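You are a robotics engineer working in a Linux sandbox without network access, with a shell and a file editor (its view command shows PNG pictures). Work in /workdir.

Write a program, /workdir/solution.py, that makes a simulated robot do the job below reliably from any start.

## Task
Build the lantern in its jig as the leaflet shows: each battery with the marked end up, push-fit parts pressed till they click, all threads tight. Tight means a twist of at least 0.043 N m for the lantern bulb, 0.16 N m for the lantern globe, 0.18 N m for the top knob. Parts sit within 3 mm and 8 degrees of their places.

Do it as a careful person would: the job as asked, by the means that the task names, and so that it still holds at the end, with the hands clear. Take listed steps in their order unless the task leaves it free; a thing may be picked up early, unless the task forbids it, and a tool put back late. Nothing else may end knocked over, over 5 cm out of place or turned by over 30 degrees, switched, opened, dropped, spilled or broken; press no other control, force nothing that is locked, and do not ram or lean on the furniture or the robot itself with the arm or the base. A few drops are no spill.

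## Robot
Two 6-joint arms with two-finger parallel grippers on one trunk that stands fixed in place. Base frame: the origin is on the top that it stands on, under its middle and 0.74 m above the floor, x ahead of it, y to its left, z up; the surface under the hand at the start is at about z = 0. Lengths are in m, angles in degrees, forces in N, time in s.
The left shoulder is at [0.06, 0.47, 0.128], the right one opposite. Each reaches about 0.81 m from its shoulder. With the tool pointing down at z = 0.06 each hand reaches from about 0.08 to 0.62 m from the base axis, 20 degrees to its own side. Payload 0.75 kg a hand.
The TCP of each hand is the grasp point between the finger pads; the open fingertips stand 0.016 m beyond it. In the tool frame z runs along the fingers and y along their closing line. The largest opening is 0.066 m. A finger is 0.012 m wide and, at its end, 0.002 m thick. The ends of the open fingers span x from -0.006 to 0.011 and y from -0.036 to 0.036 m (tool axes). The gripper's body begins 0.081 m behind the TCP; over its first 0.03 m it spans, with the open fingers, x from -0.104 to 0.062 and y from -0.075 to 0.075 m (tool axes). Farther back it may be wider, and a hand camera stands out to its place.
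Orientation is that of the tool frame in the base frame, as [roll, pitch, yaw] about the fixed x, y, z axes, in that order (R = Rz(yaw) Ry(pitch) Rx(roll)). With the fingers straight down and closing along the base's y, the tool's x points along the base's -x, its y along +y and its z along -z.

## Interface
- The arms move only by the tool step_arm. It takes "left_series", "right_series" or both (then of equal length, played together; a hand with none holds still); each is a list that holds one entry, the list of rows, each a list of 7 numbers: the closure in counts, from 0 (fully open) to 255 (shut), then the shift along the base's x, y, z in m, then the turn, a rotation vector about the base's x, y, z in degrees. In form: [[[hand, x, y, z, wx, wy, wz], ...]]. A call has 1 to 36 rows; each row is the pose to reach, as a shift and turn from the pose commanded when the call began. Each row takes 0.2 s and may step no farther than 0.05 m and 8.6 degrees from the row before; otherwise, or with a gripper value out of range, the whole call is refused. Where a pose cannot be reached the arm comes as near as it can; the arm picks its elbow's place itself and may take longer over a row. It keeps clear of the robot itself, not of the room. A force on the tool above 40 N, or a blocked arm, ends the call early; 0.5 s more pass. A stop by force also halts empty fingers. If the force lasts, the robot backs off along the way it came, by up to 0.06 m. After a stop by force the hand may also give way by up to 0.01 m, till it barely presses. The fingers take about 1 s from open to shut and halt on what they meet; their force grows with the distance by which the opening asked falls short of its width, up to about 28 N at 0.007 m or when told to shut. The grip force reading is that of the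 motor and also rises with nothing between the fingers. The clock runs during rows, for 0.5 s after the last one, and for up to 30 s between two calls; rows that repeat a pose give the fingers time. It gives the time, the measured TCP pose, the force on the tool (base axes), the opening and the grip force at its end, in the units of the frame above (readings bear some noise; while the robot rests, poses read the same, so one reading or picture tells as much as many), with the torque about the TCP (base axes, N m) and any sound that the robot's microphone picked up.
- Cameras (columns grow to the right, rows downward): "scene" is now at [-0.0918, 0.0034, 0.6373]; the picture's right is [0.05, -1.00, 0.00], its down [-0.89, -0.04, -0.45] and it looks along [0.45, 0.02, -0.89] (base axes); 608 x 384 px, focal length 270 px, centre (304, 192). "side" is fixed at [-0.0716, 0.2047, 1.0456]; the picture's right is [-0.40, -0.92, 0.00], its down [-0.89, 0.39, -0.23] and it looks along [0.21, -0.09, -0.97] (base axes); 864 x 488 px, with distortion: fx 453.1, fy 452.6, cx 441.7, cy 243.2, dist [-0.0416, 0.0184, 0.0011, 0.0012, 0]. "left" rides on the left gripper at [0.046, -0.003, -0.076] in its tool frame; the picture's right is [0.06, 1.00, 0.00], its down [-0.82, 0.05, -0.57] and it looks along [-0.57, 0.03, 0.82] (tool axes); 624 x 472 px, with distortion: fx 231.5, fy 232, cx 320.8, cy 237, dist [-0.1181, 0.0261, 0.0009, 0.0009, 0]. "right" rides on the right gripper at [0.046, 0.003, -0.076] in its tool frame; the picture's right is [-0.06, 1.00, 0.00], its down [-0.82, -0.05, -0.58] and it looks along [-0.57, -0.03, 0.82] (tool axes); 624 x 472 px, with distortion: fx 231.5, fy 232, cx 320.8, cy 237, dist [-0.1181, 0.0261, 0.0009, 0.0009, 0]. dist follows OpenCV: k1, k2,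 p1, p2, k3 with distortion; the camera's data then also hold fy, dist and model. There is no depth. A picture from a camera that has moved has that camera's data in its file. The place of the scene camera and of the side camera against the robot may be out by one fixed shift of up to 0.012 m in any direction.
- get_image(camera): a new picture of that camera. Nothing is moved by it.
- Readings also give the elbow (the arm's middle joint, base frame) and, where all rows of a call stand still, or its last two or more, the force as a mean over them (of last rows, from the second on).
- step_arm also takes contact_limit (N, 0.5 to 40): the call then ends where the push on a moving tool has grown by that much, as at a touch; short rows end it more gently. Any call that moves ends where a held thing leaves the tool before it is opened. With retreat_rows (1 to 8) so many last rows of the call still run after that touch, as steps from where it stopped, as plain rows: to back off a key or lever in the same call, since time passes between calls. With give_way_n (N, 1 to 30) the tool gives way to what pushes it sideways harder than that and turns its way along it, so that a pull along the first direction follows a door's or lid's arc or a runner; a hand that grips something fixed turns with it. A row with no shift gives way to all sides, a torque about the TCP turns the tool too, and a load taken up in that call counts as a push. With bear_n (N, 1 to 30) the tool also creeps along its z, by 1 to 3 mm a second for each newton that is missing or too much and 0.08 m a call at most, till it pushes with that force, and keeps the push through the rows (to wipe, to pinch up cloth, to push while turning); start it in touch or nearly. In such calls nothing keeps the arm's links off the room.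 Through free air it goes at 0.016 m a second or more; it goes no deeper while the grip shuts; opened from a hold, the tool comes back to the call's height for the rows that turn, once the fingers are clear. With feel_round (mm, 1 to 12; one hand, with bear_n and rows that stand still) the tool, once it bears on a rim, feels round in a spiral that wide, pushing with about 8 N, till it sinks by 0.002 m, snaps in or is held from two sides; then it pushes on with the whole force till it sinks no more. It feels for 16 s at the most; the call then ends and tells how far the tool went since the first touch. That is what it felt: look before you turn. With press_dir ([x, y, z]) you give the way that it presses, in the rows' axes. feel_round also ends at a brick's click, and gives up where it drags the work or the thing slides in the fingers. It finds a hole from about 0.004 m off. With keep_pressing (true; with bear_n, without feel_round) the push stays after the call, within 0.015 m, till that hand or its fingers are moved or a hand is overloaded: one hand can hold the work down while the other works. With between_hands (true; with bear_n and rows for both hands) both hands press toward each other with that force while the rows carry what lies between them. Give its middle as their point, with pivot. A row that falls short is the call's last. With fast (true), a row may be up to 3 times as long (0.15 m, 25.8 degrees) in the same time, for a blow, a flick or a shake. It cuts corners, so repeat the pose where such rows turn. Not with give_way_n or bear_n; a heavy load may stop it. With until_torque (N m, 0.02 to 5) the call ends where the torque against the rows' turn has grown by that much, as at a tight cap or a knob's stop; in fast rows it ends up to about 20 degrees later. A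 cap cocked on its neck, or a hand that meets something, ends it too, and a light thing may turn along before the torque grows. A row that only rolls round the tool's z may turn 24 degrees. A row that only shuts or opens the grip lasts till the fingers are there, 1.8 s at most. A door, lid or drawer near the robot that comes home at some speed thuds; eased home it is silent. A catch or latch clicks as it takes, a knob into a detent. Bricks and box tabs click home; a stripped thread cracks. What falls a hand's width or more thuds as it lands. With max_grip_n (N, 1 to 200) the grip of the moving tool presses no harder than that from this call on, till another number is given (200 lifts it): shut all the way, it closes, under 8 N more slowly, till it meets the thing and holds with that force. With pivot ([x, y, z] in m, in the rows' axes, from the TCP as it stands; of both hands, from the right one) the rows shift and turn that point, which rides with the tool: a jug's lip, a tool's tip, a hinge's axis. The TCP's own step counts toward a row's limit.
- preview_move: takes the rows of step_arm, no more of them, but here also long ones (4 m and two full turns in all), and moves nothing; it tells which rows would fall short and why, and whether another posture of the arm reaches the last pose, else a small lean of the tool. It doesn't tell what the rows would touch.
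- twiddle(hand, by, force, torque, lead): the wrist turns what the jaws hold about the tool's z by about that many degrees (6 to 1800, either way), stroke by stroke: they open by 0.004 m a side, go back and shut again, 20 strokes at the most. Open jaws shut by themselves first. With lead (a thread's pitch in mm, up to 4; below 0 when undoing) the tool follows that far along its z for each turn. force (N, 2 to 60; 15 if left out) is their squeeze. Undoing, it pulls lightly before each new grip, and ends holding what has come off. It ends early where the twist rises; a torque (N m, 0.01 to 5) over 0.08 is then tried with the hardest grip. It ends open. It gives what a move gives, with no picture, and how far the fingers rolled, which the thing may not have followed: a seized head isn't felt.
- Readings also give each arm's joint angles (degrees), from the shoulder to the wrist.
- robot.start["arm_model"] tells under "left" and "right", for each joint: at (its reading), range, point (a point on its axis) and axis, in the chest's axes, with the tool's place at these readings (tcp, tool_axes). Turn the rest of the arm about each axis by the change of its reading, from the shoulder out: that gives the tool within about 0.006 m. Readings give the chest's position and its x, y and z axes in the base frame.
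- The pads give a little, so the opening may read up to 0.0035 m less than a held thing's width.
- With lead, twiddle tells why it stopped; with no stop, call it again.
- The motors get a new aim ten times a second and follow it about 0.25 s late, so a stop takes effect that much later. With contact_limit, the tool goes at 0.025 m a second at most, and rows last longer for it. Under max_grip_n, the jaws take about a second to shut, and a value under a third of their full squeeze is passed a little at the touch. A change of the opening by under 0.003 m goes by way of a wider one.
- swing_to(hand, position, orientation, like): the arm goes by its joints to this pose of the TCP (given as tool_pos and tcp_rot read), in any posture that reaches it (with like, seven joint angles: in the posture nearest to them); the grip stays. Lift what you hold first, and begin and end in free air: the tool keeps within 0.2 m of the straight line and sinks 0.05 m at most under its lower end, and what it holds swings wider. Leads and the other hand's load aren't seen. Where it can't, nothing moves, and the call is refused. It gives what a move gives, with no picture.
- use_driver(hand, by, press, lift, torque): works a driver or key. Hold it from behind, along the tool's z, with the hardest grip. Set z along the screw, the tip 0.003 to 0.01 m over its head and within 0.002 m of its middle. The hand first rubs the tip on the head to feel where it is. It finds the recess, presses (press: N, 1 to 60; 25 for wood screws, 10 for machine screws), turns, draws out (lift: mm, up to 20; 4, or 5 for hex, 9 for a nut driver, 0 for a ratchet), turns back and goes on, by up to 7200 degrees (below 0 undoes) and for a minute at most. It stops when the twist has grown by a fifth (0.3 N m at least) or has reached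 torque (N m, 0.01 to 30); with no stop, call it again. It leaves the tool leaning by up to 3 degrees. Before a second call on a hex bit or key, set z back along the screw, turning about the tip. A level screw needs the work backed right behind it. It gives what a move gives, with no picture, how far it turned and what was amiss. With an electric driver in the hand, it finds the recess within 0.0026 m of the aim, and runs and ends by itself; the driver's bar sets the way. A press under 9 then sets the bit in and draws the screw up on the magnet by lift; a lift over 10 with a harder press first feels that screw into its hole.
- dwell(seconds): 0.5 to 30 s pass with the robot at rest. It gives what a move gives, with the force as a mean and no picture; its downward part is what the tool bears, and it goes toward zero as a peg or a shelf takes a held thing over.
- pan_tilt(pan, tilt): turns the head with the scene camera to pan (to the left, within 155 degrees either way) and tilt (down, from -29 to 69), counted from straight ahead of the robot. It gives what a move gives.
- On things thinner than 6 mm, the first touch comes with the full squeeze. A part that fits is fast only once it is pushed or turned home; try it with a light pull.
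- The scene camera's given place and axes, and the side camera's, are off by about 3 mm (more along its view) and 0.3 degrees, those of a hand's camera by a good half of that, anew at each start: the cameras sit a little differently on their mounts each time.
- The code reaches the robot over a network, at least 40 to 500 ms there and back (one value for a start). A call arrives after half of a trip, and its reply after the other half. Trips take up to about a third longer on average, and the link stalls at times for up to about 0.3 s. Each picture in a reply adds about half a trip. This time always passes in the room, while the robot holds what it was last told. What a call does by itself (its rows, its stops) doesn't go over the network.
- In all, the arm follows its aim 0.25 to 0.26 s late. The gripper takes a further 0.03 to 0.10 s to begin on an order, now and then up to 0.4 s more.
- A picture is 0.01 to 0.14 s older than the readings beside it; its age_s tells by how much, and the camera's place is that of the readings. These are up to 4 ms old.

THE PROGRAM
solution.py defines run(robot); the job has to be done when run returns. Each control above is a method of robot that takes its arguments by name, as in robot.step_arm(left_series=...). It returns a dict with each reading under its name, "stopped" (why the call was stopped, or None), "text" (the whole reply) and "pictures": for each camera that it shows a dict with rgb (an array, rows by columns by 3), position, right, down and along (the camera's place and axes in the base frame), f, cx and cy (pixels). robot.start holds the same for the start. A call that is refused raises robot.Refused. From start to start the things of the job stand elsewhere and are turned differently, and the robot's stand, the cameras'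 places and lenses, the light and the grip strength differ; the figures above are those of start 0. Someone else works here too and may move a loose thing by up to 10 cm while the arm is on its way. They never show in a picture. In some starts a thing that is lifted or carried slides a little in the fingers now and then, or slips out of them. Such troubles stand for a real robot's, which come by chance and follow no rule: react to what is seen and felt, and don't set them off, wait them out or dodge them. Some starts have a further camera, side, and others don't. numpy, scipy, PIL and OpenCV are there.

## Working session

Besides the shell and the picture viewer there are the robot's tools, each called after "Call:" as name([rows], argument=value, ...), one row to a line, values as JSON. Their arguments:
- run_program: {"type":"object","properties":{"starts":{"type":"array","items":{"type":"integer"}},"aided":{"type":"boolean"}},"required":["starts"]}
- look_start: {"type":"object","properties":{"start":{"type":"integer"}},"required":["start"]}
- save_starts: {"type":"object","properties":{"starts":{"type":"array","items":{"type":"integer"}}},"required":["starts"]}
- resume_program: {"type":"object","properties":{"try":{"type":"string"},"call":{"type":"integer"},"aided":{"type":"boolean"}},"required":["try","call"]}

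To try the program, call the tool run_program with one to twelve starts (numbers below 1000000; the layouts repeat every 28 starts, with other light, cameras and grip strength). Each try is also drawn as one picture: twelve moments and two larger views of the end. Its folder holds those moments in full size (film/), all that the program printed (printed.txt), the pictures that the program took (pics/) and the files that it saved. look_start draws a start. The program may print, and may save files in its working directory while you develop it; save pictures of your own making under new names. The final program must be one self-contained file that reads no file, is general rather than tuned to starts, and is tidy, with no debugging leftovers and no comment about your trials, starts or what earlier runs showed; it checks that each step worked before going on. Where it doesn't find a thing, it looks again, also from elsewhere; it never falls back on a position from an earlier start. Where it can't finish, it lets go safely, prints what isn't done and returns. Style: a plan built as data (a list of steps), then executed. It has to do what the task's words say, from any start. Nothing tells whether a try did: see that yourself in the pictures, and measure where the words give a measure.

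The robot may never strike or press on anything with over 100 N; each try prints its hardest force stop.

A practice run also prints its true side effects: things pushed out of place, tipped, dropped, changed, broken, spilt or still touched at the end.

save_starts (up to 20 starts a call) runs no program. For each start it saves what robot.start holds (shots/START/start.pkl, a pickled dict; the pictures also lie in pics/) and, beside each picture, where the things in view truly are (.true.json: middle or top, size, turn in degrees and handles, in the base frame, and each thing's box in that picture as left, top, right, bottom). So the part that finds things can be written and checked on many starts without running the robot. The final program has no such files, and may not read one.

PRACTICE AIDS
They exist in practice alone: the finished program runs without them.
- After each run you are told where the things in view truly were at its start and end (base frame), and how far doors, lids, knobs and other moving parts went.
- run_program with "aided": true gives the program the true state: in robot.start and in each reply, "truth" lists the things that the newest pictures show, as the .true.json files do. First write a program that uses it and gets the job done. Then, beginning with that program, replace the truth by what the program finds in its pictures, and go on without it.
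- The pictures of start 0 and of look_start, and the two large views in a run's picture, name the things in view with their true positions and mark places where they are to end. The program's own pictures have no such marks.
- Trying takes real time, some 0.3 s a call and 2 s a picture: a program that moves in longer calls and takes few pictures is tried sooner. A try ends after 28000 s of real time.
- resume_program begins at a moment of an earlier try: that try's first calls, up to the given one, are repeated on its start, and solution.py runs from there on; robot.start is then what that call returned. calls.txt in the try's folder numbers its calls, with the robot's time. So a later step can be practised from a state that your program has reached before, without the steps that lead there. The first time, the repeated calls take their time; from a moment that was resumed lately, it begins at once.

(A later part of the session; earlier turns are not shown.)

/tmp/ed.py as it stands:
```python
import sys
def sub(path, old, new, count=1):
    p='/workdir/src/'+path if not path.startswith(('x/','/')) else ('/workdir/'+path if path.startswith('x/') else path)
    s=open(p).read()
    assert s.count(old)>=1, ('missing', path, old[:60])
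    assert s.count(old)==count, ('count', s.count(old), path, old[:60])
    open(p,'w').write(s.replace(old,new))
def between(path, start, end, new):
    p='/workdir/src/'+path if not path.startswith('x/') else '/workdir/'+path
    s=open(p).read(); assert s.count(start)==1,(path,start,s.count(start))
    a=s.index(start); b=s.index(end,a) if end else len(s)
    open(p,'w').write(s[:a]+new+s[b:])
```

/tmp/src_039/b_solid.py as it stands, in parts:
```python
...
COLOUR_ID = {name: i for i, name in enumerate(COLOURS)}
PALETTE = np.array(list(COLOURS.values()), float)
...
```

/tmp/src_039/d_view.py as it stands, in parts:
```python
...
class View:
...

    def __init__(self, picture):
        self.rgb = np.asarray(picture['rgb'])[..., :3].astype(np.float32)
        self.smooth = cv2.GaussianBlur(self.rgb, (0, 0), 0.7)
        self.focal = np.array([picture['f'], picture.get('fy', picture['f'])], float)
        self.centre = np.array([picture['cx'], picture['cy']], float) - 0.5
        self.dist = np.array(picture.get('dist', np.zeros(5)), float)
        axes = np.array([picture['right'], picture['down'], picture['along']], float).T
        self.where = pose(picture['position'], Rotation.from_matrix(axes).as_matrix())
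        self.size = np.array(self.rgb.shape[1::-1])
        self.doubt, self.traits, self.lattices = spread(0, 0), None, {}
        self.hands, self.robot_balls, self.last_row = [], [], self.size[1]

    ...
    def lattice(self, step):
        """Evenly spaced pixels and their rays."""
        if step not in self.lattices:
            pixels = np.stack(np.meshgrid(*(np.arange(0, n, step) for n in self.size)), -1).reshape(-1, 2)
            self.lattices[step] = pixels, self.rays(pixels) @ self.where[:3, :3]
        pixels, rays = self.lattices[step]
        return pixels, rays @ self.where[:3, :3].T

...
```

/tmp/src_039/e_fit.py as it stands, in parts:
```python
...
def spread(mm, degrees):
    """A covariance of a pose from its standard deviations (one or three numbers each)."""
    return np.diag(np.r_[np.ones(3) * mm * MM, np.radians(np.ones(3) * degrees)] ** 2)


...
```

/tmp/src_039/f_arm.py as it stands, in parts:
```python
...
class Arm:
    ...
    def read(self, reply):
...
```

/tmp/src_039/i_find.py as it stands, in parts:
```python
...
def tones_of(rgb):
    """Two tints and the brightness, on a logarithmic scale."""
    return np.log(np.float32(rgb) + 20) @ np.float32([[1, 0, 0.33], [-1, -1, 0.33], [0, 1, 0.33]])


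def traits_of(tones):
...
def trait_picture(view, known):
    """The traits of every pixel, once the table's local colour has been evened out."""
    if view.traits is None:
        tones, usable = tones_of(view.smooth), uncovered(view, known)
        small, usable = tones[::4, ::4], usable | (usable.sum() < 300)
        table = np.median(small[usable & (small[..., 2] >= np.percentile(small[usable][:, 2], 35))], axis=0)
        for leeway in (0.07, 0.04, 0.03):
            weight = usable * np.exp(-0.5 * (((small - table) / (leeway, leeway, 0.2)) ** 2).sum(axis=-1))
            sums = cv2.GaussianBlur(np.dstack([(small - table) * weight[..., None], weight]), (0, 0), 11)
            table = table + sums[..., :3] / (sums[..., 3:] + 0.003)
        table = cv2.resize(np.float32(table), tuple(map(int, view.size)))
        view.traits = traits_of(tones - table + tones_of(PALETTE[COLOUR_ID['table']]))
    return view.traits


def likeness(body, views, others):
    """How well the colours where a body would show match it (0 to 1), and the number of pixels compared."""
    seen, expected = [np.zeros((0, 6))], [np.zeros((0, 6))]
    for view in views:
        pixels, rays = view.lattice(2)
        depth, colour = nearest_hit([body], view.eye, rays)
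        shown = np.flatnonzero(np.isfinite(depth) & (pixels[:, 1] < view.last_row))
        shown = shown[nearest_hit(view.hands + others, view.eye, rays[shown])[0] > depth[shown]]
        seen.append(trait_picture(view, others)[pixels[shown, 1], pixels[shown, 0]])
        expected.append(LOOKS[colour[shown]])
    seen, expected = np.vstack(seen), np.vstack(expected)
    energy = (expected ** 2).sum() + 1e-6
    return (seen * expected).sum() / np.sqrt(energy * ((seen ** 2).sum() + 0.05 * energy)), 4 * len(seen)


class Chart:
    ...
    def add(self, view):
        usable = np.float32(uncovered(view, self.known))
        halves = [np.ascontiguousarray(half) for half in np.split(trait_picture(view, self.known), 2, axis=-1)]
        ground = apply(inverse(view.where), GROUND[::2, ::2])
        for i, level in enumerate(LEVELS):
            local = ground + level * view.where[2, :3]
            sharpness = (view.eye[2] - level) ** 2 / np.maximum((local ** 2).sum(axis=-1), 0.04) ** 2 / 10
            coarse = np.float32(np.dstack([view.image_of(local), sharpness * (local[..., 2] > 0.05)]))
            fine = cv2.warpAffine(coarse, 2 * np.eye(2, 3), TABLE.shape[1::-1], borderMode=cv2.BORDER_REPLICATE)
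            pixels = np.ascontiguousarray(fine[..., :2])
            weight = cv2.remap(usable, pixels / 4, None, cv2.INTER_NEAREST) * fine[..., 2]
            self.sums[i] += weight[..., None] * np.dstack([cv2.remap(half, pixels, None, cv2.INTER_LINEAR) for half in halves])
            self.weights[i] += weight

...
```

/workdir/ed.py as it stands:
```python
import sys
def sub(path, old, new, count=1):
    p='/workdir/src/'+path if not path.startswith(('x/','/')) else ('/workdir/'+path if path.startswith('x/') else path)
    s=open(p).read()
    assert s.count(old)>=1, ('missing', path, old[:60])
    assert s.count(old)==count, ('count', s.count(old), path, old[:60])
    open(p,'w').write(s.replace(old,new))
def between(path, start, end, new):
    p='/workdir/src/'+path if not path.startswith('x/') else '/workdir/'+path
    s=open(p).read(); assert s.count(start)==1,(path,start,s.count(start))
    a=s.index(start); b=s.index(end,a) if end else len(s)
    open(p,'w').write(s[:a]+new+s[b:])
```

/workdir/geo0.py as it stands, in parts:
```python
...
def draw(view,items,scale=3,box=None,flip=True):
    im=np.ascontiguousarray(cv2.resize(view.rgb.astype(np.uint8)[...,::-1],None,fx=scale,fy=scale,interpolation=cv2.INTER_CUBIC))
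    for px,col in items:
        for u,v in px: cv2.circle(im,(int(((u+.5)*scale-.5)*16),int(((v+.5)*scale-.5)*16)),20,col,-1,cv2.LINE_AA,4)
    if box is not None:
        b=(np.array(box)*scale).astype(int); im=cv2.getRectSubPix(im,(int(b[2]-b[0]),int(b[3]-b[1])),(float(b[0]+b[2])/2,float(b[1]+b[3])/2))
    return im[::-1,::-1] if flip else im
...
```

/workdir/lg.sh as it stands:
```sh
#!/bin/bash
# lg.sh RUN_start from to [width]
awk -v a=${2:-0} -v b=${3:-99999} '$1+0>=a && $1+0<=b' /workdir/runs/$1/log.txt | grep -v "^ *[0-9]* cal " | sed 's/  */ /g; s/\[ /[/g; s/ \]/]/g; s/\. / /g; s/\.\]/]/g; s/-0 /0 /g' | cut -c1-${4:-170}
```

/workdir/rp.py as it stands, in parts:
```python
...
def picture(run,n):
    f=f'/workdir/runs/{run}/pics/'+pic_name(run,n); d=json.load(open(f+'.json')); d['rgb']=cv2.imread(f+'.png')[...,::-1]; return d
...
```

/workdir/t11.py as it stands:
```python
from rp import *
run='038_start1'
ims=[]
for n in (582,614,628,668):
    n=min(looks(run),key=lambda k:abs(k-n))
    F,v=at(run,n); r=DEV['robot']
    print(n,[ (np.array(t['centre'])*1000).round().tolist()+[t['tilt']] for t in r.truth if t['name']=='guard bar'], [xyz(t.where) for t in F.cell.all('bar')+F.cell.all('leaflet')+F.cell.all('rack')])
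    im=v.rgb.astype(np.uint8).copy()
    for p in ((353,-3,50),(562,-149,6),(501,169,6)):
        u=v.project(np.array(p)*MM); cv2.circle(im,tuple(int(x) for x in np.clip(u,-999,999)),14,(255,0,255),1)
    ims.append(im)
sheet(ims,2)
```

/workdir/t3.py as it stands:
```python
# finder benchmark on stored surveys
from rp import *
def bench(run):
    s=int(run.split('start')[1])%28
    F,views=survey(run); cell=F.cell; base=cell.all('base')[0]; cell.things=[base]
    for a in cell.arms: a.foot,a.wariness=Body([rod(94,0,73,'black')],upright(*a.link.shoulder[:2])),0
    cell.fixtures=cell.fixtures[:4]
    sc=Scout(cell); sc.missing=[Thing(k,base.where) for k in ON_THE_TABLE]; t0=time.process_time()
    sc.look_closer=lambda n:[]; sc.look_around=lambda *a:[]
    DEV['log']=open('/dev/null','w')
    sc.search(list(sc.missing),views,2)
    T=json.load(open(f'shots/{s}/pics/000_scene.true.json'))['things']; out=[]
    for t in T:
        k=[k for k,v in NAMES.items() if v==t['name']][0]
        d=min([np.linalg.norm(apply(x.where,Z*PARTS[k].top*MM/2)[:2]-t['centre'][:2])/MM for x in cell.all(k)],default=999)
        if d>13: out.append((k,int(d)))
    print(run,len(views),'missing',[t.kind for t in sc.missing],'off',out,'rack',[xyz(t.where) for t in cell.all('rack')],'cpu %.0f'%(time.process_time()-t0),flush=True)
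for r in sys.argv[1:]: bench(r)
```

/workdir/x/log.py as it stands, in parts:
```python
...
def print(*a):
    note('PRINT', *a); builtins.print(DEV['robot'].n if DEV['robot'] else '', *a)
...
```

Call:
run_program(starts=[0,2,4,9,12,13,14,15,16,17,18,19], aided=true)

```text
start 0: the program ran to its end; ended at 1582 s after 874 calls; force stops 0; side effects: none; picture: runs/039_start0/film.png
truly, at the start (base frame, m): large battery middle [0.203, -0.061, 0.031], turned 83.0 degrees; large battery middle [0.096, 0.149, 0.031], turned 46.0 degrees; large battery middle [0.169, 0.167, 0.031], turned 113.0 degrees; large battery middle [0.277, 0.288, 0.031], turned -63.0 degrees; contact disc middle [0.083, 0.28, 0.008], turned 47.0 degrees; reflector cone middle [0.231, -0.199, 0.014], turned 151.0 degrees; diffuser tube middle [0.41, 0.03, 0.024], turned -138.0 degrees; globe gasket middle [0.407, 0.17, 0.004], turned 115.0 degrees; lantern hood middle [0.311, 0.433, 0.009], turned 146.0 degrees; sealing washer middle [0.259, -0.009, 0.004], turned -105.0 degrees; battery cover middle [0.39, 0.28, 0.045], turned -90.0 degrees; switch button middle [0.258, -0.12, 0.008], turned 47.0 degrees; lantern bulb middle [0.299, -0.277, 0.019], turned 102.0 degrees; lantern globe middle [0.153, 0.065, 0.062], turned 131.0 degrees; guard bar middle [0.322, -0.049, 0.058], turned -79.0 degrees; guard bar middle [0.331, -0.094, 0.058], turned -79.0 degrees
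truly, at the end (base frame, m): large battery middle [0.271, 0.138, 0.041], turned 100.0 degrees; large battery middle [0.272, 0.092, 0.041], turned -9.0 degrees; large battery middle [0.318, 0.138, 0.041], turned 151.0 degrees; large battery middle [0.317, 0.092, 0.041], turned -65.0 degrees; contact disc middle [0.295, 0.115, 0.079], turned 25.0 degrees; reflector cone middle [0.294, 0.115, 0.107], turned 150.0 degrees; diffuser tube middle [0.295, 0.116, 0.144], turned -41.0 degrees; globe gasket middle [0.294, 0.115, 0.097], turned -124.0 degrees; lantern hood middle [0.294, 0.115, 0.198], turned 90.0 degrees; sealing washer middle [0.294, 0.116, 0.211], turned 156.0 degrees; battery cover middle [0.295, 0.115, 0.084], turned -90.0 degrees; switch button middle [0.252, 0.115, 0.101], turned 98.0 degrees; lantern bulb middle [0.295, 0.115, 0.135], turned -140.0 degrees; lantern globe middle [0.295, 0.115, 0.163], turned 135.0 degrees; guard bar middle [0.252, 0.072, 0.145], turned -75.0 degrees; guard bar middle [0.251, 0.158, 0.145], turned -74.0 degrees
119 battery: the left arm was stopped: stopped in row 18 (left hand): the held thing left the tool; the commanded pose is now the measured one
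817 knob: the left arm was stopped: stopped in row 4 (left hand): the held thing left the tool; the commanded pose is now the measured one
828 knob: the left arm was stopped: stopped in row 4 (left hand): the held thing left the tool; the commanded pose is now the measured one
874 steps done 20 clock 1582 real 3375 cpu 277

start 2: the program ran to its end; ended at 1773 s after 990 calls; force stops 0; side effects: none; picture: runs/039_start2/film.png
truly, at the start (base frame, m): large battery middle [0.253, -0.043, 0.031], turned -126.0 degrees; large battery middle [0.244, 0.324, 0.031], turned 152.0 degrees; large battery middle [0.471, 0.042, 0.031], turned -5.0 degrees; large battery middle [0.497, 0.392, 0.031], turned 76.0 degrees; contact disc middle [0.225, 0.452, 0.008], turned 5.0 degrees; reflector cone middle [0.483, -0.185, 0.014], turned -145.0 degrees; diffuser tube middle [0.307, -0.127, 0.024], turned -1.0 degrees; globe gasket middle [0.185, 0.217, 0.004], turned 59.0 degrees; lantern hood middle [0.368, 0.437, 0.009], turned -76.0 degrees; sealing washer middle [0.19, -0.254, 0.004], turned 66.0 degrees; battery cover middle [0.358, 0.266, 0.045], turned -83.0 degrees; switch button middle [0.224, 0.044, 0.008], turned -9.0 degrees; lantern bulb middle [0.17, 0.149, 0.019], turned 68.0 degrees; lantern globe middle [0.093, -0.041, 0.062], turned 177.0 degrees; guard bar middle [0.398, -0.047, 0.058], turned -100.0 degrees; guard bar middle [0.39, -0.091, 0.058], turned -100.0 degrees
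truly, at the end (base frame, m): large battery middle [0.322, 0.138, 0.041], turned -109.0 degrees; large battery middle [0.368, 0.092, 0.041], turned 127.0 degrees; large battery middle [0.368, 0.138, 0.041], turned 146.0 degrees; large battery middle [0.322, 0.092, 0.041], turned -169.0 degrees; contact disc middle [0.345, 0.115, 0.079], turned -89.0 degrees; reflector cone middle [0.345, 0.115, 0.107], turned -96.0 degrees; diffuser tube middle [0.345, 0.115, 0.144], turned 12.0 degrees; globe gasket middle [0.345, 0.116, 0.097], turned 90.0 degrees; lantern hood middle [0.345, 0.115, 0.198], turned -90.0 degrees; sealing washer middle [0.345, 0.115, 0.211], turned -180.0 degrees; battery cover middle [0.345, 0.115, 0.084], turned -90.0 degrees; switch button middle [0.302, 0.115, 0.101], turned 142.0 degrees; lantern bulb middle [0.345, 0.115, 0.135], turned -96.0 degrees; lantern globe middle [0.345, 0.115, 0.163], turned 160.0 degrees; guard bar middle [0.302, 0.072, 0.145], turned -89.0 degrees; guard bar middle [0.302, 0.158, 0.145], turned -89.0 degrees
197 battery: let go in its seat and not seen anywhere else
828 knob: the left arm was stopped: stopped in row 6 (left hand): the held thing left the tool; the commanded pose is now the measured one
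949 handle: the handle does not go in
990 steps done 20 clock 1772 real 3647 cpu 279

start 4: the simulator could not run this start; take another

start 9: the program ran to its end; ended at 1692 s after 828 calls; force stops 2, the hardest at 44 N; side effects: none; picture: runs/039_start9/film.png
truly, at the start (base frame, m): large battery middle [0.207, -0.042, 0.031], turned 129.0 degrees; large battery middle [0.044, 0.286, 0.031], turned 122.0 degrees; large battery middle [0.306, 0.318, 0.031], turned 147.0 degrees; large battery middle [0.585, 0.452, 0.031], turned -121.0 degrees; contact disc middle [0.212, 0.392, 0.008], turned 16.0 degrees; reflector cone middle [0.127, 0.264, 0.014], turned -131.0 degrees; diffuser tube middle [0.243, 0.07, 0.024], turned -80.0 degrees; globe gasket middle [0.513, -0.219, 0.004], turned -154.0 degrees; lantern hood middle [0.422, 0.418, 0.009], turned -25.0 degrees; sealing washer middle [0.461, 0.031, 0.004], turned 174.0 degrees; battery cover middle [0.443, 0.267, 0.045], turned -85.0 degrees; switch button middle [0.231, -0.123, 0.008], turned 60.0 degrees; lantern bulb middle [0.513, -0.294, 0.019], turned 42.0 degrees; lantern globe middle [0.146, -0.123, 0.062], turned -132.0 degrees; guard bar middle [0.403, -0.036, 0.058], turned -90.0 degrees; guard bar middle [0.403, -0.081, 0.058], turned -90.0 degrees
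truly, at the end (base frame, m): large battery middle [0.368, 0.093, 0.041], turned 93.0 degrees; large battery middle [0.323, 0.138, 0.041], turned 168.0 degrees; large battery middle [0.368, 0.139, 0.041], turned -110.0 degrees; large battery middle [0.322, 0.093, 0.041], turned 37.0 degrees; contact disc middle [0.345, 0.116, 0.079], turned -55.0 degrees; reflector cone middle [0.345, 0.116, 0.107], turned -123.0 degrees; diffuser tube middle [0.345, 0.116, 0.144], turned -93.0 degrees; globe gasket middle [0.345, 0.116, 0.097], turned -62.0 degrees; lantern hood middle [0.344, 0.116, 0.198], turned -90.0 degrees; sealing washer middle [0.461, 0.031, 0.004], turned 174.0 degrees; battery cover middle [0.345, 0.115, 0.084], turned -90.0 degrees; switch button middle [0.302, 0.115, 0.101], turned 166.0 degrees; lantern bulb middle [0.345, 0.115, 0.135], turned -149.0 degrees; lantern globe middle [0.345, 0.115, 0.163], turned -117.0 degrees; guard bar middle [0.388, 0.072, 0.145], turned -89.0 degrees; guard bar middle [0.302, 0.158, 0.145], turned -89.0 degrees
182 battery: the left arm was stopped: stopped in row 2 (left hand): the force on the tool passed its limit at 40 N (the readings are from after the stop); the commanded pose is now the measured one
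193 battery: the left arm was stopped: stopped in row 2 (left hand): the force on the tool passed its limit at 44 N (the readings are from after the stop); the commanded pose is now the measured one
350 cone: the left arm was stopped: stopped in row 3 (left hand): the held thing left the tool; the commanded pose is now the measured one
827 Stopped: the washer could not be fitted
828 steps done 17 clock 1692 real 3289 cpu 357

start 12: the program did not end by itself; ended at 118 s after 52 calls; force stops 0; side effects: none; picture: runs/039_start12/film.png
truly, at the start (base frame, m): large battery middle [0.199, 0.031, 0.031], turned -9.0 degrees; large battery middle [0.334, 0.373, 0.031], turned 64.0 degrees; large battery middle [0.28, 0.283, 0.031], turned -64.0 degrees; large battery middle [0.396, 0.455, 0.031], turned -78.0 degrees; contact disc middle [0.035, 0.203, 0.008], turned -87.0 degrees; reflector cone middle [0.136, 0.164, 0.014], turned 126.0 degrees; diffuser tube middle [0.48, -0.178, 0.024], turned 108.0 degrees; globe gasket middle [0.124, -0.031, 0.004], turned -3.0 degrees; lantern hood middle [0.553, 0.419, 0.009], turned -77.0 degrees; sealing washer middle [0.24, 0.218, 0.004], turned 160.0 degrees; battery cover middle [0.401, 0.278, 0.045], turned -180.0 degrees; switch button middle [0.156, 0.087, 0.008], turned 108.0 degrees; lantern bulb middle [0.203, 0.076, 0.019], turned -74.0 degrees; lantern globe middle [0.277, -0.149, 0.062], turned -106.0 degrees; guard bar middle [0.416, -0.038, 0.058], turned -96.0 degrees; guard bar middle [0.411, -0.083, 0.058], turned -96.0 degrees
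truly, at the end (base frame, m): large battery middle [0.199, 0.031, 0.031], turned -9.0 degrees; large battery middle [0.334, 0.373, 0.031], turned 64.0 degrees; large battery middle [0.28, 0.283, 0.031], turned -64.0 degrees; large battery middle [0.396, 0.455, 0.031], turned -78.0 degrees; contact disc middle [0.035, 0.203, 0.008], turned -87.0 degrees; reflector cone middle [0.136, 0.164, 0.014], turned 126.0 degrees; diffuser tube middle [0.48, -0.178, 0.024], turned 108.0 degrees; globe gasket middle [0.124, -0.031, 0.004], turned -3.0 degrees; lantern hood middle [0.553, 0.419, 0.009], turned -77.0 degrees; sealing washer middle [0.24, 0.218, 0.004], turned 160.0 degrees; battery cover middle [0.401, 0.278, 0.045], turned -180.0 degrees; switch button middle [0.156, 0.087, 0.008], turned 108.0 degrees; lantern bulb middle [0.203, 0.076, 0.019], turned -74.0 degrees; lantern globe middle [0.277, -0.149, 0.062], turned -106.0 degrees; guard bar middle [0.416, -0.038, 0.058], turned -96.0 degrees; guard bar middle [0.411, -0.083, 0.058], turned -96.0 degrees

start 13: the program ran to its end; ended at 1600 s after 776 calls; force stops 0; side effects: none; picture: runs/039_start13/film.png
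truly, at the start (base frame, m): large battery middle [0.216, 0.096, 0.031], turned -177.0 degrees; large battery middle [0.223, 0.287, 0.031], turned -114.0 degrees; large battery middle [0.305, 0.245, 0.031], turned 117.0 degrees; large battery middle [0.219, 0.399, 0.031], turned -44.0 degrees; contact disc middle [0.306, 0.414, 0.008], turned -81.0 degrees; reflector cone middle [0.432, -0.173, 0.014], turned 34.0 degrees; diffuser tube middle [0.5, -0.165, 0.024], turned 32.0 degrees; globe gasket middle [0.224, -0.175, 0.004], turned 69.0 degrees; lantern hood middle [0.437, 0.438, 0.009], turned 179.0 degrees; sealing washer middle [0.242, -0.077, 0.004], turned -143.0 degrees; battery cover middle [0.423, 0.282, 0.045], turned 0.0 degrees; switch button middle [0.18, -0.021, 0.008], turned -151.0 degrees; lantern bulb middle [0.403, -0.239, 0.019], turned 105.0 degrees; lantern globe middle [0.277, -0.261, 0.062], turned 179.0 degrees; guard bar middle [0.318, -0.048, 0.058], turned -95.0 degrees; guard bar middle [0.315, -0.093, 0.058], turned -95.0 degrees
truly, at the end (base frame, m): large battery middle [0.322, 0.093, 0.041], turned -64.0 degrees; large battery middle [0.369, 0.138, 0.041], turned 76.0 degrees; large battery middle [0.367, 0.092, 0.041], turned 107.0 degrees; large battery middle [0.322, 0.138, 0.041], turned -66.0 degrees; contact disc middle [0.345, 0.115, 0.079], turned -177.0 degrees; reflector cone middle [0.345, 0.115, 0.107], turned 93.0 degrees; diffuser tube middle [0.345, 0.115, 0.144], turned -41.0 degrees; globe gasket middle [0.345, 0.114, 0.097], turned 94.0 degrees; lantern hood middle [0.437, 0.438, 0.009], turned 179.0 degrees; sealing washer middle [0.242, -0.077, 0.004], turned -143.0 degrees; battery cover middle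 [0.345, 0.115, 0.084], turned -90.0 degrees; switch button middle [0.302, 0.115, 0.101], turned -75.0 degrees; lantern bulb middle [0.345, 0.115, 0.135], turned -172.0 degrees; lantern globe middle [0.345, 0.115, 0.163], turned -133.0 degrees; guard bar middle [0.302, 0.072, 0.145], turned -90.0 degrees; guard bar middle [0.302, 0.158, 0.145], turned -75.0 degrees
191 battery: let go in its seat and not seen anywhere else
263 battery: let go in its seat and not seen anywhere else
775 Stopped: the bar could not be fitted
776 steps done 15 clock 1600 real 3203 cpu 351

start 14: the program did not end by itself; ended at 156 s after 62 calls; force stops 0; side effects: none; picture: runs/039_start14/film.png
truly, at the start (base frame, m): large battery middle [0.208, 0.127, 0.031], turned -67.0 degrees; large battery middle [0.267, 0.232, 0.031], turned 176.0 degrees; large battery middle [0.452, 0.171, 0.031], turned -150.0 degrees; large battery middle [0.253, 0.332, 0.031], turned 141.0 degrees; contact disc middle [0.271, 0.427, 0.008], turned 152.0 degrees; reflector cone middle [0.087, -0.041, 0.014], turned -75.0 degrees; diffuser tube middle [0.217, -0.042, 0.024], turned -12.0 degrees; globe gasket middle [0.309, -0.093, 0.004], turned -53.0 degrees; lantern hood middle [0.496, 0.434, 0.009], turned -113.0 degrees; sealing washer middle [0.108, 0.059, 0.004], turned 166.0 degrees; battery cover middle [0.402, 0.274, 0.045], turned -84.0 degrees; switch button middle [0.228, 0.177, 0.008], turned -18.0 degrees; lantern bulb middle [0.305, -0.223, 0.019], turned 108.0 degrees; lantern globe middle [0.245, -0.192, 0.062], turned -87.0 degrees; guard bar middle [0.402, -0.093, 0.058], turned -85.0 degrees; guard bar middle [0.406, -0.138, 0.058], turned -85.0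 degrees
truly, at the end (base frame, m): large battery middle [0.208, 0.127, 0.031], turned -67.0 degrees; large battery middle [0.267, 0.232, 0.031], turned 176.0 degrees; large battery middle [0.452, 0.171, 0.031], turned -150.0 degrees; large battery middle [0.253, 0.332, 0.031], turned 141.0 degrees; contact disc middle [0.271, 0.427, 0.008], turned 152.0 degrees; reflector cone middle [0.087, -0.041, 0.014], turned -75.0 degrees; diffuser tube middle [0.217, -0.042, 0.024], turned -12.0 degrees; globe gasket middle [0.309, -0.093, 0.004], turned -53.0 degrees; lantern hood middle [0.496, 0.434, 0.009], turned -113.0 degrees; sealing washer middle [0.108, 0.059, 0.004], turned 166.0 degrees; battery cover middle [0.402, 0.274, 0.045], turned -84.0 degrees; switch button middle [0.228, 0.177, 0.008], turned -18.0 degrees; lantern bulb middle [0.305, -0.223, 0.019], turned 108.0 degrees; lantern globe middle [0.245, -0.192, 0.062], turned -87.0 degrees; guard bar middle [0.402, -0.093, 0.058], turned -85.0 degrees; guard bar middle [0.406, -0.138, 0.058], turned -85.0 degrees

start 15: the program did not end by itself; ended at 135 s after 57 calls; force stops 0; side effects: none; picture: runs/039_start15/film.png
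truly, at the start (base frame, m): large battery middle [0.334, 0.264, 0.031], turned 106.0 degrees; large battery middle [0.176, 0.334, 0.031], turned -134.0 degrees; large battery middle [0.489, 0.127, 0.031], turned 21.0 degrees; large battery middle [0.269, 0.336, 0.031], turned -172.0 degrees; contact disc middle [0.208, 0.205, 0.008], turned 73.0 degrees; reflector cone middle [0.176, 0.005, 0.014], turned -51.0 degrees; diffuser tube middle [0.219, 0.115, 0.024], turned -102.0 degrees; globe gasket middle [0.555, -0.211, 0.004], turned -152.0 degrees; lantern hood middle [0.467, 0.444, 0.009], turned 18.0 degrees; sealing washer middle [0.302, -0.273, 0.004], turned 50.0 degrees; battery cover middle [0.448, 0.286, 0.045], turned -79.0 degrees; switch button middle [0.35, 0.009, 0.008], turned -54.0 degrees; lantern bulb middle [0.145, -0.195, 0.019], turned -47.0 degrees; lantern globe middle [0.221, -0.101, 0.062], turned -49.0 degrees; guard bar middle [0.41, -0.07, 0.058], turned -85.0 degrees; guard bar middle [0.414, -0.115, 0.058], turned -85.0 degrees
truly, at the end (base frame, m): large battery middle [0.334, 0.264, 0.031], turned 106.0 degrees; large battery middle [0.176, 0.334, 0.031], turned -134.0 degrees; large battery middle [0.489, 0.127, 0.031], turned 21.0 degrees; large battery middle [0.269, 0.336, 0.031], turned -172.0 degrees; contact disc middle [0.208, 0.205, 0.008], turned 73.0 degrees; reflector cone middle [0.176, 0.005, 0.014], turned -51.0 degrees; diffuser tube middle [0.219, 0.115, 0.024], turned -102.0 degrees; globe gasket middle [0.555, -0.211, 0.004], turned -152.0 degrees; lantern hood middle [0.467, 0.444, 0.009], turned 18.0 degrees; sealing washer middle [0.302, -0.273, 0.004], turned 50.0 degrees; battery cover middle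 [0.448, 0.286, 0.045], turned -79.0 degrees; switch button middle [0.35, 0.009, 0.008], turned -54.0 degrees; lantern bulb middle [0.145, -0.195, 0.019], turned -47.0 degrees; lantern globe middle [0.221, -0.101, 0.062], turned -49.0 degrees; guard bar middle [0.41, -0.07, 0.058], turned -85.0 degrees; guard bar middle [0.414, -0.115, 0.058], turned -85.0 degrees

start 16: the simulator could not run this start; take another

start 17: the program did not end by itself; ended at 155 s after 64 calls; force stops 0; side effects: none; picture: runs/039_start17/film.png
truly, at the start (base frame, m): large battery middle [0.183, 0.193, 0.031], turned -80.0 degrees; large battery middle [0.234, 0.3, 0.031], turned -134.0 degrees; large battery middle [0.441, 0.111, 0.031], turned -18.0 degrees; large battery middle [0.313, 0.337, 0.031], turned 129.0 degrees; contact disc middle [0.28, 0.448, 0.008], turned -141.0 degrees; reflector cone middle [0.145, 0.064, 0.014], turned -101.0 degrees; diffuser tube middle [0.488, -0.189, 0.024], turned 97.0 degrees; globe gasket middle [0.146, -0.129, 0.004], turned -142.0 degrees; lantern hood middle [0.433, 0.411, 0.009], turned 21.0 degrees; sealing washer middle [0.148, 0.14, 0.004], turned -77.0 degrees; battery cover middle [0.409, 0.265, 0.045], turned -89.0 degrees; switch button middle [0.255, 0.021, 0.008], turned 98.0 degrees; lantern bulb middle [0.342, -0.213, 0.019], turned 163.0 degrees; lantern globe middle [0.282, -0.136, 0.062], turned -56.0 degrees; guard bar middle [0.421, -0.066, 0.058], turned -90.0 degrees; guard bar middle [0.421, -0.111, 0.058], turned -90.0 degrees
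truly, at the end (base frame, m): large battery middle [0.183, 0.193, 0.031], turned -80.0 degrees; large battery middle [0.234, 0.3, 0.031], turned -134.0 degrees; large battery middle [0.441, 0.111, 0.031], turned -18.0 degrees; large battery middle [0.313, 0.337, 0.031], turned 129.0 degrees; contact disc middle [0.28, 0.448, 0.008], turned -141.0 degrees; reflector cone middle [0.145, 0.064, 0.014], turned -101.0 degrees; diffuser tube middle [0.488, -0.189, 0.024], turned 97.0 degrees; globe gasket middle [0.146, -0.129, 0.004], turned -142.0 degrees; lantern hood middle [0.433, 0.411, 0.009], turned 21.0 degrees; sealing washer middle [0.148, 0.14, 0.004], turned -77.0 degrees; battery cover middle [0.409, 0.265, 0.045], turned -89.0 degrees; switch button middle [0.255, 0.021, 0.008], turned 98.0 degrees; lantern bulb middle [0.342, -0.213, 0.019], turned 163.0 degrees; lantern globe middle [0.282, -0.136, 0.062], turned -56.0 degrees; guard bar middle [0.421, -0.066, 0.058], turned -90.0 degrees; guard bar middle [0.421, -0.111, 0.058], turned -90.0 degrees

start 18: the program ran to its end; ended at 1854 s after 844 calls; force stops 0; side effects: none; picture: runs/039_start18/film.png
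truly, at the start (base frame, m): large battery middle [0.304, 0.276, 0.031], turned -2.0 degrees; large battery middle [0.279, 0.383, 0.031], turned -168.0 degrees; large battery middle [0.272, -0.118, 0.031], turned -68.0 degrees; large battery middle [0.192, 0.347, 0.031], turned -137.0 degrees; contact disc middle [0.145, 0.181, 0.008], turned 9.0 degrees; reflector cone middle [0.54, -0.246, 0.014], turned -51.0 degrees; diffuser tube middle [0.24, -0.282, 0.024], turned -34.0 degrees; globe gasket middle [0.196, 0.074, 0.004], turned 177.0 degrees; lantern hood middle [0.52, 0.425, 0.009], turned -114.0 degrees; sealing washer middle [0.344, -0.04, 0.004], turned 173.0 degrees; battery cover middle [0.434, 0.262, 0.045], turned -82.0 degrees; switch button middle [0.249, -0.167, 0.008], turned 152.0 degrees; lantern bulb middle [0.297, -0.011, 0.019], turned -16.0 degrees; lantern globe middle [0.115, -0.022, 0.062], turned 111.0 degrees; guard bar middle [0.415, -0.06, 0.058], turned -90.0 degrees; guard bar middle [0.415, -0.105, 0.058], turned -90.0 degrees
truly, at the end (base frame, m): large battery middle [0.368, 0.092, 0.041], turned -15.0 degrees; large battery middle [0.322, 0.139, 0.041], turned 155.0 degrees; large battery middle [0.322, 0.093, 0.041], turned 54.0 degrees; large battery middle [0.368, 0.139, 0.041], turned 164.0 degrees; contact disc middle [0.344, 0.116, 0.079], turned -21.0 degrees; reflector cone middle [0.345, 0.116, 0.107], turned 14.0 degrees; diffuser tube middle [0.345, 0.116, 0.144], turned 174.0 degrees; globe gasket middle [0.344, 0.116, 0.097], turned -149.0 degrees; lantern hood middle [0.345, 0.116, 0.198], turned 90.0 degrees; sealing washer middle [0.345, 0.116, 0.211], turned -152.0 degrees; battery cover middle [0.345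, 0.115, 0.084], turned -90.0 degrees; switch button middle [0.302, 0.115, 0.101], turned -148.0 degrees; lantern bulb middle [0.345, 0.115, 0.135], turned 173.0 degrees; lantern globe middle [0.345, 0.115, 0.163], turned 66.0 degrees; guard bar middle [0.302, 0.072, 0.145], turned -89.0 degrees; guard bar middle [0.301, 0.158, 0.145], turned -89.0 degrees
178 battery: let go in its seat and not seen anywhere else
844 steps done 20 clock 1854 real 3564 cpu 254

start 19: the program ran to its end; ended at 2333 s after 994 calls; force stops 0; side effects: none; picture: runs/039_start19/film.png
truly, at the start (base frame, m): large battery middle [0.155, 0.149, 0.031], turned 58.0 degrees; large battery middle [0.175, 0.336, 0.031], turned 119.0 degrees; large battery middle [0.257, 0.255, 0.031], turned 127.0 degrees; large battery middle [0.572, 0.412, 0.031], turned -45.0 degrees; contact disc middle [0.276, 0.377, 0.008], turned -117.0 degrees; reflector cone middle [0.45, -0.168, 0.014], turned 68.0 degrees; diffuser tube middle [0.462, 0.101, 0.024], turned 55.0 degrees; globe gasket middle [0.308, -0.177, 0.004], turned 94.0 degrees; lantern hood middle [0.451, 0.433, 0.009], turned -82.0 degrees; sealing washer middle [0.264, -0.278, 0.004], turned -168.0 degrees; battery cover middle [0.438, 0.285, 0.045], turned -18.0 degrees; switch button middle [0.2, -0.081, 0.008], turned -19.0 degrees; lantern bulb middle [0.085, 0.041, 0.019], turned 178.0 degrees; lantern globe middle [0.114, -0.142, 0.062], turned 119.0 degrees; guard bar middle [0.385, -0.084, 0.058], turned -91.0 degrees; guard bar middle [0.384, -0.129, 0.058], turned -91.0 degrees
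truly, at the end (base frame, m): large battery middle [0.322, 0.138, 0.041], turned 86.0 degrees; large battery middle [0.367, 0.091, 0.041], turned 125.0 degrees; large battery middle [0.368, 0.138, 0.041], turned 164.0 degrees; large battery middle [0.321, 0.093, 0.041], turned 0.0 degrees; contact disc middle [0.345, 0.115, 0.079], turned 155.0 degrees; reflector cone middle [0.345, 0.115, 0.107], turned 123.0 degrees; diffuser tube middle [0.346, 0.115, 0.144], turned 61.0 degrees; globe gasket middle [0.345, 0.115, 0.097], turned 128.0 degrees; lantern hood middle [0.451, 0.433, 0.009], turned -82.0 degrees; sealing washer middle [0.264, -0.278, 0.004], turned -168.0 degrees; battery cover middle [0.345, 0.115, 0.084], turned -90.0 degrees; switch button middle [0.302, 0.115, 0.101], turned 41.0 degrees; lantern bulb middle [0.345, 0.115, 0.135], turned 60.0 degrees; lantern globe middle [0.345, 0.115, 0.163], turned -43.0 degrees; guard bar middle [0.302, 0.072, 0.145], turned -93.0 degrees; guard bar middle [0.383, -0.129, 0.058], turned -92.0 degrees
141 battery: the battery does not lie in the hand as it should
142 battery: the left arm was stopped: stopped in row 1 (left hand): the held thing left the tool; the commanded pose is now the measured one
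993 Stopped: the bar is nowhere to be seen
994 steps done 15 clock 2333 real 3993 cpu 527
```

```bash
cd /workdir; free -m | head -3; cat /sys/fs/cgroup/memory.max /sys/fs/cgroup/memory.peak /sys/fs/cgroup/cpu.max 2>/dev/null; cat /sys/fs/cgroup/memory.events 2>/dev/null | tr '\n' ' '; for s in 12 14 15 17; do echo "-- $s"; tail -2 runs/039_start$s/log.txt | cut -c1-120; tail -3 runs/039_start$s/printed.txt | cut -c1-200; stat -c '%y %n' runs/039_start$s/log.txt | cut -c12-19; ls runs/039_start$s | tr '\n' ' '; done; grep "== STEP 0" runs/039_start*/log.txt | cut -c1-100; ls runs/039_start4 runs/039_start16
```

```text
               total        used        free      shared  buff/cache   available
Mem:            3984         349        3484          13         379        3635
Swap:              0           0           0
-- 12
  49 look_at [ 319. -241.    0.] right
  51 look_at [ 589. -163.    0.] right
17:35:42
calls.txt film film.png log.txt pics printed.txt snap solution.py -- 14
  59 look_at [   4. -151.    0.] right
  62 look_at [340. 515.   0.] left
17:38:41
calls.txt film film.png log.txt pics printed.txt snap solution.py -- 15
  54 look_at [ 13. 110.   0.] left
  57 look_at [  10. -148.    0.] right
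17:38:20
calls.txt film film.png log.txt pics printed.txt snap solution.py -- 17
  64 best stand [485. -72.  -0.] t0 y-3 cpu 1
  64 best disc [277. 449.   0.] t0 y2 cpu 0
17:39:10
calls.txt film film.png log.txt pics printed.txt snap solution.py runs/039_start0/log.txt:  60 == STEP 0 battery clock 178 real 1086 cpu 118
runs/039_start13/log.txt:  67 == STEP 0 battery clock 257 real 1209 cpu 145
runs/039_start18/log.txt:  64 == STEP 0 battery clock 250 real 1199 cpu 149
runs/039_start19/log.txt:  61 == STEP 0 battery clock 240 real 1175 cpu 128
runs/039_start2/log.txt:  69 == STEP 0 battery clock 294 real 1269 cpu 150
runs/039_start9/log.txt:  88 == STEP 0 battery clock 430 real 1409 cpu 214
runs/039_start16:
log.txt
pics
printed.txt
snap
solution.py

runs/039_start4:
log.txt
pics
printed.txt
snap
solution.py
```

```bash
cd /workdir; python3 - <<'E'
from ed import *
sub('d_view.py','''        self.rgb = np.asarray(picture['rgb'])[..., :3].astype(np.float32)
        self.smooth = cv2.GaussianBlur(self.rgb, (0, 0), 0.7)
''','''        self.smooth = cv2.GaussianBlur(np.asarray(picture['rgb'])[..., :3].astype(np.float32), (0, 0), 0.7)
''')
sub('d_view.py','self.size = np.array(self.rgb.shape[1::-1])','self.size = np.array(self.smooth.shape[1::-1])')
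sub('d_view.py','''        self.doubt, self.traits, self.lattices = spread(0, 0), None, {}
''','''        self.doubt, self.traits = spread(0, 0), None
''')
sub('d_view.py','''        if step not in self.lattices:
            pixels = np.stack(np.meshgrid(*(np.arange(0, n, step) for n in self.size)), -1).reshape(-1, 2)
            self.lattices[step] = pixels, self.rays(pixels) @ self.where[:3, :3]
        pixels, rays = self.lattices[step]
''','''        key = step, *self.focal, *self.centre
        if key not in self.lattices:
            pixels = np.stack(np.meshgrid(*(np.arange(0, n, step) for n in self.size)), -1).reshape(-1, 2)
            self.lattices[key] = pixels, self.rays(pixels) @ self.where[:3, :3]
        pixels, rays = self.lattices[key]
''')
sub('d_view.py','''    """

    def __init__(self, picture):''','''    """

    lattices = {}

    def __init__(self, picture):''')
sub('i_find.py','''        view.traits = traits_of(tones - table + tones_of(PALETTE[COLOUR_ID['table']]))
    return view.traits''','''        view.traits = np.float16(traits_of(tones - table + tones_of(PALETTE[COLOUR_ID['table']])))
    return view.traits''')
sub('i_find.py',"halves = [np.ascontiguousarray(half) for half","halves = [np.ascontiguousarray(half, np.float32) for half")
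sub('i_find.py',"    seen, expected = np.vstack(seen), np.vstack(expected)","    seen, expected = np.vstack(seen), np.vstack(expected)")
E
sed -i 's/view\.rgb/view.smooth/g; s/v\.rgb/v.smooth/g' geo0.py rp.py t11.py; OMP_NUM_THREADS=1 /usr/bin/env python3 - <<'E'
import sys,resource; sys.argv=['t3','038_start3']
exec(open('/workdir/t3.py').read())
print('peak MB',resource.getrusage(resource.RUSAGE_SELF).ru_maxrss/1024)
E
./lg.sh 039_start9 660 830 130 | grep -v "look_at\|lantern" | awk '/STEP 17/{p=1} p' | head -30
```

```text
038_start3 25 missing [] off [] rack ['[ 377. -114.    1.] t0 y-1'] cpu 45
peak MB 342.00390625
 810 == STEP 17 washer clock 1628 real 3239 cpu 345
 810 NO ROUTE ['[459 34 -0] t0 y6']
 810 FIND ['washer'] [458.8 33.5 3.8]
 815 best washer [459 34 -0] t0 y4 cpu 0
 815 NO ROUTE ['[459 34 -0] t0 y4']
 815 FIND ['washer'] [458.5 33.9 3.8]
 821 best washer [458 34 -0] t0 y-5 cpu 0
 821 NO ROUTE ['[458 34 -0] t0 y-5']
 821 FIND ['washer'] [458.2 34 3.8]
 827 best washer [458 34 -0] t0 y5 cpu 0
 827 NO ROUTE ['[458 34 -0] t0 y5']
 827 PRINT Stopped: the washer could not be fitted
 828 PRINT steps done 17 clock 1692 real 3289 cpu 357
```

```bash
cd /workdir; ./lg.sh 039_start13 600 830 130 | grep -v "look_at\|lantern" | awk '/STEP 15/{p=1} p' | head -12;  ./lg.sh 039_start19 500 1000 130 | grep -v "look_at\|best bar None" | awk '/STEP 12/{p=1} p' | head -64
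```

```text
 696 == STEP 15 bar clock 1346 real 2859 cpu 276
 696 LEG bar left hold 3 lean 45 cost 1.8 [306 -183 7] t0 y-65 -> SEAT cpu 0
 698 sighted bar False [1.9 0.9 -0.1][0 -0.1 0.1] a0.46/41 [0.1 4.2 -0][1.9 1.2 -4.4] a0.46/41
 698 FIND ['bar'] [305.6 -182.7 58.3]
 704 best bar None cpu 1
 708 best bar None cpu 2
 714 best bar [536 -69 6] t90 y94 cpu 2
 714 NO ROUTE ['[536 -69 6] t90 y94']
 714 FIND ['bar'] [531.9 -17.9 5.9]
 718 best bar None cpu 2
 726 best bar None cpu 3
 735 best bar None cpu 5
 601 == STEP 12 bar clock 1179 real 2629 cpu 208
 601 LEG bar left hold 2 lean 30 cost 1.5 [382 -86 7] t0 y-61 -> SEAT cpu 2
 603 sighted bar True [4.7 3 -0][1.4 -2 0] a0.28/42 [4.4 2.6 -0][-0.1 0 3.8] a0.85/43
 616 hold [-0.2 0.6 2] [0.4 0.4 -0.2] a0.58/40 a0.59/41 a0.58/41 a0.42/43 w 10.8
 623 hold [0.6 0.5 1] [0.3 -0.8 -0.1] a0.84/39 a0.60/41 a0.54/41 a0.59/43 w 10.8
 623 lantern [0.7 0.1 0][0 0.1 -0.2] a0.78/262 seen [-1.6 0.8 0.2]
 625 aligned [0.6 0.4 13.2] F [-2.7 6.4 -3.4]
 630 >> heard: snap
 630 lower True [0.3 0.2 1.4] lags 1.8:3N 2.7:3N 2.8:3N 2.2:3N 3.2:10N {'snap'}
 632 == STEP 13 bar clock 1222 real 2708 cpu 212
 632 LEG bar left hold 3 lean 45 cost 1.8 [381 -131 7] t0 y-61 -> SEAT cpu 1
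 634 sighted bar False [1.1 -0.7 0.1][1.7 -1 0] a0.23/42 [1 -13.8 0][0.7 0.9 -1] a0.46/40
 634 FIND ['bar'] [381 -131.1 58.7]
 661 sighted bar False [-0.8 -0.8 -0][-0.6 1 0] a0.35/42
 661 FIND ['bar'] [381 -131.1 58.7]
 682 LEG bar right hold 3 lean 45 cost 1.9 [380 -221 8] t0 y59 -> SEAT cpu 1
 684 sighted bar True [0.4 0.1 -0][0.7 -0.7 0.1] a0.68/41
 691 hold [0.6 -1.2 1.4] [0.6 -0.6 -0.4] a0.81/41 a0.59/43 a0.42/43 a0.39/45 w 10.8
 695 hold [0.7 -1.1 1.3] [0.4 -0.4 -0.3] a0.88/42 w 10.8
 695 lantern [-0.5 -0.2 0][0 0 -0] a0.70/168 seen [0 -1.2 0.9]
 701 aligned [0 -0.3 11.4] F [2.8 8.8 2.6]
 705 >> heard: snap
 705 lower True [1.9 0.9 -1.1] lags 1.2:2N -1.9:5N 0.7:-1N 1.9:11N {'snap'}
 707 == STEP 14 bar clock 1413 real 2982 cpu 259
 707 LEG bar right hold 3 lean 45 cost 1.9 [381 -176 7] t0 y119 -> SEAT cpu 0
 709 sighted bar True [0.8 -1.4 -0.2][-2.1 -1.3 -0] a0.62/38
 717 hold [0.7 -1.4 0.7] [0.1 -0.8 -0.3] a0.81/46 a0.69/46 a0.44/45 a0.64/46 w 10.8
 720 hold [2 -1.2 1.6] [0.3 -1.6 -0.5] a0.78/44 a0.65/46 a0.57/41 a0.44/46 w 10.8
 720 lantern [-0.8 0.1 0][0 0 -0.5] a0.70/347 seen [0.3 -0.9 0.1]
 722 aligned [0 0.7 13] F [0.9 1.4 -3]
 727 >> heard: snap
 727 lower True [2.6 1.4 -1.4] lags 1.1:2N 0.7:3N -0.9:4N 1.7:0N 3.0:10N {'snap'}
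 729 == STEP 15 bar clock 1445 real 3038 cpu 260
 729 NO ROUTE []
 729 FIND ['bar'] [381 -131.1 58.7]
 761 NO ROUTE []
 761 FIND ['bar'] [381 -131.1 58.7]
 843 NO ROUTE []
 843 FIND ['bar'] [381 -131.1 58.7]
 993 NO ROUTE []
 993 PRINT Stopped: the bar is nowhere to be seen
 994 PRINT steps done 15 clock 2333 real 3993 cpu 527
```

```bash
cd /workdir; ./lg.sh 039_start9 165 215 140 | grep -v "look_at\|lantern\|>> " | head -24; echo; ./lg.sh 039_start19 120 150 140 | grep -v "look_at\|lantern\|>> " | head -12; echo; ./lg.sh 039_start2 870 990 140 | grep -v "look_at\|>> " | head -48
```

```text
 165 aligned [-0.7 0.4 3.9] F [2 -0.1 1.6]
 167 lower True [0.4 -0.2 -0.3] lags 0.9:2N 0.8:2N 
 170 sighted battery True [0.5 -0.1 -0.2][0.1 -0.1 -0.3] a0.95/83
 170 LEG battery left hold 12 lean 45 cost 2.4 [139 258 16] t90 y45 -> SEAT cpu 0
 172 sighted battery True [0.8 1.2 -0.7][-0.2 0.2 0.4] a0.70/83
 182 PRINT battery: the left arm was stopped: stopped in row 2 (left hand): the force on the tool passed its limit at 40 N (the readings are
 184 LEG battery left hold 12 lean 45 cost 2.9 [140 259 16] t90 y45 -> SEAT cpu 1
 186 sighted battery True [0.7 0.6 -0.9][-0.2 0.2 0.2] a0.76/83
 193 PRINT battery: the left arm was stopped: stopped in row 2 (left hand): the force on the tool passed its limit at 44 N (the readings are
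 195 LEG battery left hold 13 lean 52 cost 3.1 [140 260 15] t90 y45 -> SEAT cpu 1
 197 sighted battery True [-0.7 -1.2 -0.2][0.1 -0.1 0] a0.91/94
 207 hold [0.2 0.9 2.6] [0.6 -0.3 -0.5] a0.63/70 a0.70/70 a0.50/83 a0.31/75 w 31.6
 210 hold [0.2 0.9 -0.1] [0.3 -3.8 -0.1] a0.73/69 a0.40/68 a0.29/62 a0.29/58 w 31.6
 212 aligned [-0.2 0.6 38.2] F [8.4 -5.7 -3.4]

 123 hold [0.3 0.3 1] [0 -0.7 -0.1] a0.70/74 a0.67/74 a0.47/74 a0.47/71 w 31.7
 125 hold [0.5 -0.1 0.7] [0 -1.3 -0.1] a0.61/74 a0.53/75 a0.19/67 a0.17/71 w 31.7
 126 aligned [-0.4 0.1 4.4] F [1.6 0.7 1.5]
 129 lower True [-0.1 -0.5 -0.1] lags 0.7:1N 0.9:4N 2.9:14N 
 132 sighted battery True [-3.8 2.4 0.1][0.1 -0.1 -0.4] a0.80/83
 132 LEG battery left hold 12 lean 45 cost 2.4 [145 291 16] t90 y45 -> SEAT cpu 1
 134 sighted battery True [0 1.1 -0.8][-0.2 0.2 0.3] a0.76/83
 141 PRINT battery: the battery does not lie in the hand as it should
 142 PRINT battery: the left arm was stopped: stopped in row 1 (left hand): the held thing left the tool; the commanded pose is now the meas
 145 FIND ['battery'] [167 314.5 169.4]
 149 best battery [138 283 16] t90 y49 cpu 3
 149 LEG battery left hold 12 lean 45 cost 2.4 [138 283 16] t90 y49 -> SEAT cpu 1

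 873 lower False [-0.4 0 -4.9] lags -5.3:-1N -0.4:6N -1.7:1N -1.9:6N 
 875 hold [6.5 0.8 5] [0.5 1.4 0.5] SLID a0.64/14 a0.67/18 a0.58/24 a0.52/29 w 12.7
 875 lantern [0.1 -0.1 -0][0 0 0] a0.83/122 seen [-0.2 -0.2 -0.3]
 877 aligned [-0.4 0 11.5] F [-1.5 -1.9 -3.5]
 884 lower False [-0.2 0.1 -8.4] lags 2.9:2N 3.0:2N 0.9:1N -1.0:-0N 2.2:-0N 3.9:6N 0.1:3N 
 886 hold [6.3 0.8 5.1] [0.6 1.8 0.4] a0.60/15 a0.43/25 a0.52/27 a0.57/37 w 12.7
 886 lantern [0.1 -0.1 -0][0 0 -0] a0.84/122 seen [-0.2 0.1 -0.1]
 890 aligned [-0.5 0 11] F [7.4 9.2 1.4]
 896 lower False [-0.5 -0.6 -8.3] lags -0.0:-1N -2.4:5N -0.4:-2N 1.6:6N 3.1:11N -0.4:2N 
 898 hold [6.8 0.8 4.8] [1.1 2.2 -0.1] a0.67/15 a0.50/24 a0.54/28 a0.58/36 w 12.7
 898 lantern [0.1 0 -0][0 0 0.1] a0.82/116 seen [-0.4 -0.2 -0.2]
 904 aligned [-1.4 0.6 12.1] F [4.2 4.6 2]
 912 lower False [-1.8 1.6 -1.4] lags -2.1:2N 1.0:1N -0.2:4N 2.0:6N 4.1:11N 6.5:11N 9.0:11N 
 914 hold [16.3 3.6 11.1] [-3.2 2.1 -1.3] SLID a0.54/17 a0.41/29 a0.56/27 a0.59/42 w 12.7
 914 lantern [-0.2 0.2 -0][0 0 -0.1] a0.82/130 seen [-0.4 0 -0.2]
 919 aligned [-0.1 -0.3 12.3] F [-0.4 -0.1 -4.2]
 923 lower False [-1.1 -1.3 -8.4] lags -2.6:2N -2.9:3N -0.3:-0N -5.3:2N 
 925 hold [20 3.5 11.1] [-3.3 2.8 -1.5] SLID a0.65/51 a0.75/65 a0.71/63 a0.70/57 w 12.7
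 925 lantern [0 -0.1 -0][0 0 0] a0.88/102 seen [-0.1 -0.4 -0.3]
 930 aligned [-0.6 -0.2 10.9] F [-5.9 -8.1 -3.3]
 936 lower False [-0.5 -1.2 -9.5] lags 1.6:1N 1.8:2N 1.9:2N 2.1:2N 1.3:2N -2.9:2N 
 938 hold [20.4 3.4 10] [-3.3 3.2 -1.6] a0.71/69 a0.72/64 a0.70/60 a0.71/58 w 12.7
 938 lantern [-0.1 0 -0][0 0 -0.1] a0.87/100 seen [0 -0.3 -0.2]
 944 aligned [1.7 0.1 12.3] F [-2.9 -3.5 -1.4]
 948 lower False [-1.7 -2.1 -9.3] lags -4.4:3N -3.8:2N 0.7:2N -6.2:1N 
 949 PRINT handle: the handle does not go in
 956 hold [26.1 3.5 15.7] [-3.2 2.5 -1.7] SLID a0.62/69 a0.64/64 a0.68/75 a0.68/71 w 12.7
 957 aligned [0.4 0.4 15.6] F [0.7 0.7 -3.4]
 961 lower True [-1 -0.3 -3.6] lags -3.1:2N -3.0:1N 0.8:2N -0.6:1N 
 964 sighted handle True [0.8 -1.5 0.2][0.4 -0.7 -0.5] a0.86/50
 964 LEG handle right hold 5 lean 60 cost 3.4 [482 -54 4] t1 y9 -> SEAT cpu 1
 966 sighted handle True [-0.3 -0.7 0.1][-0.4 0.4 -0.1] a0.90/41
 973 hold [1.2 0.5 1] [0.8 -0.9 0.2] a0.95/22 w 12.7
 975 hold [-0.2 0.4 0.3] [0.8 -0.4 0.3] a0.94/18 w 12.7
 979 hold [1.5 0.5 0.9] [0.9 -0.8 0.2] a1.00/14 w 12.7
 979 lantern [0.1 -0.1 -0][0 0 0] a0.85/128 seen [-0.3 0 0]
 982 aligned [0.5 -0.1 13.2] F [-5.6 -8.5 -3.6]
 987 lower True [0.1 -0.7 -2.3] lags -2.8:2N 3.1:2N 1.6:2N 2.2:5N 3.2:10N {'snap'}
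 990 PRINT steps done 20 clock 1772 real 3647 cpu 279
```

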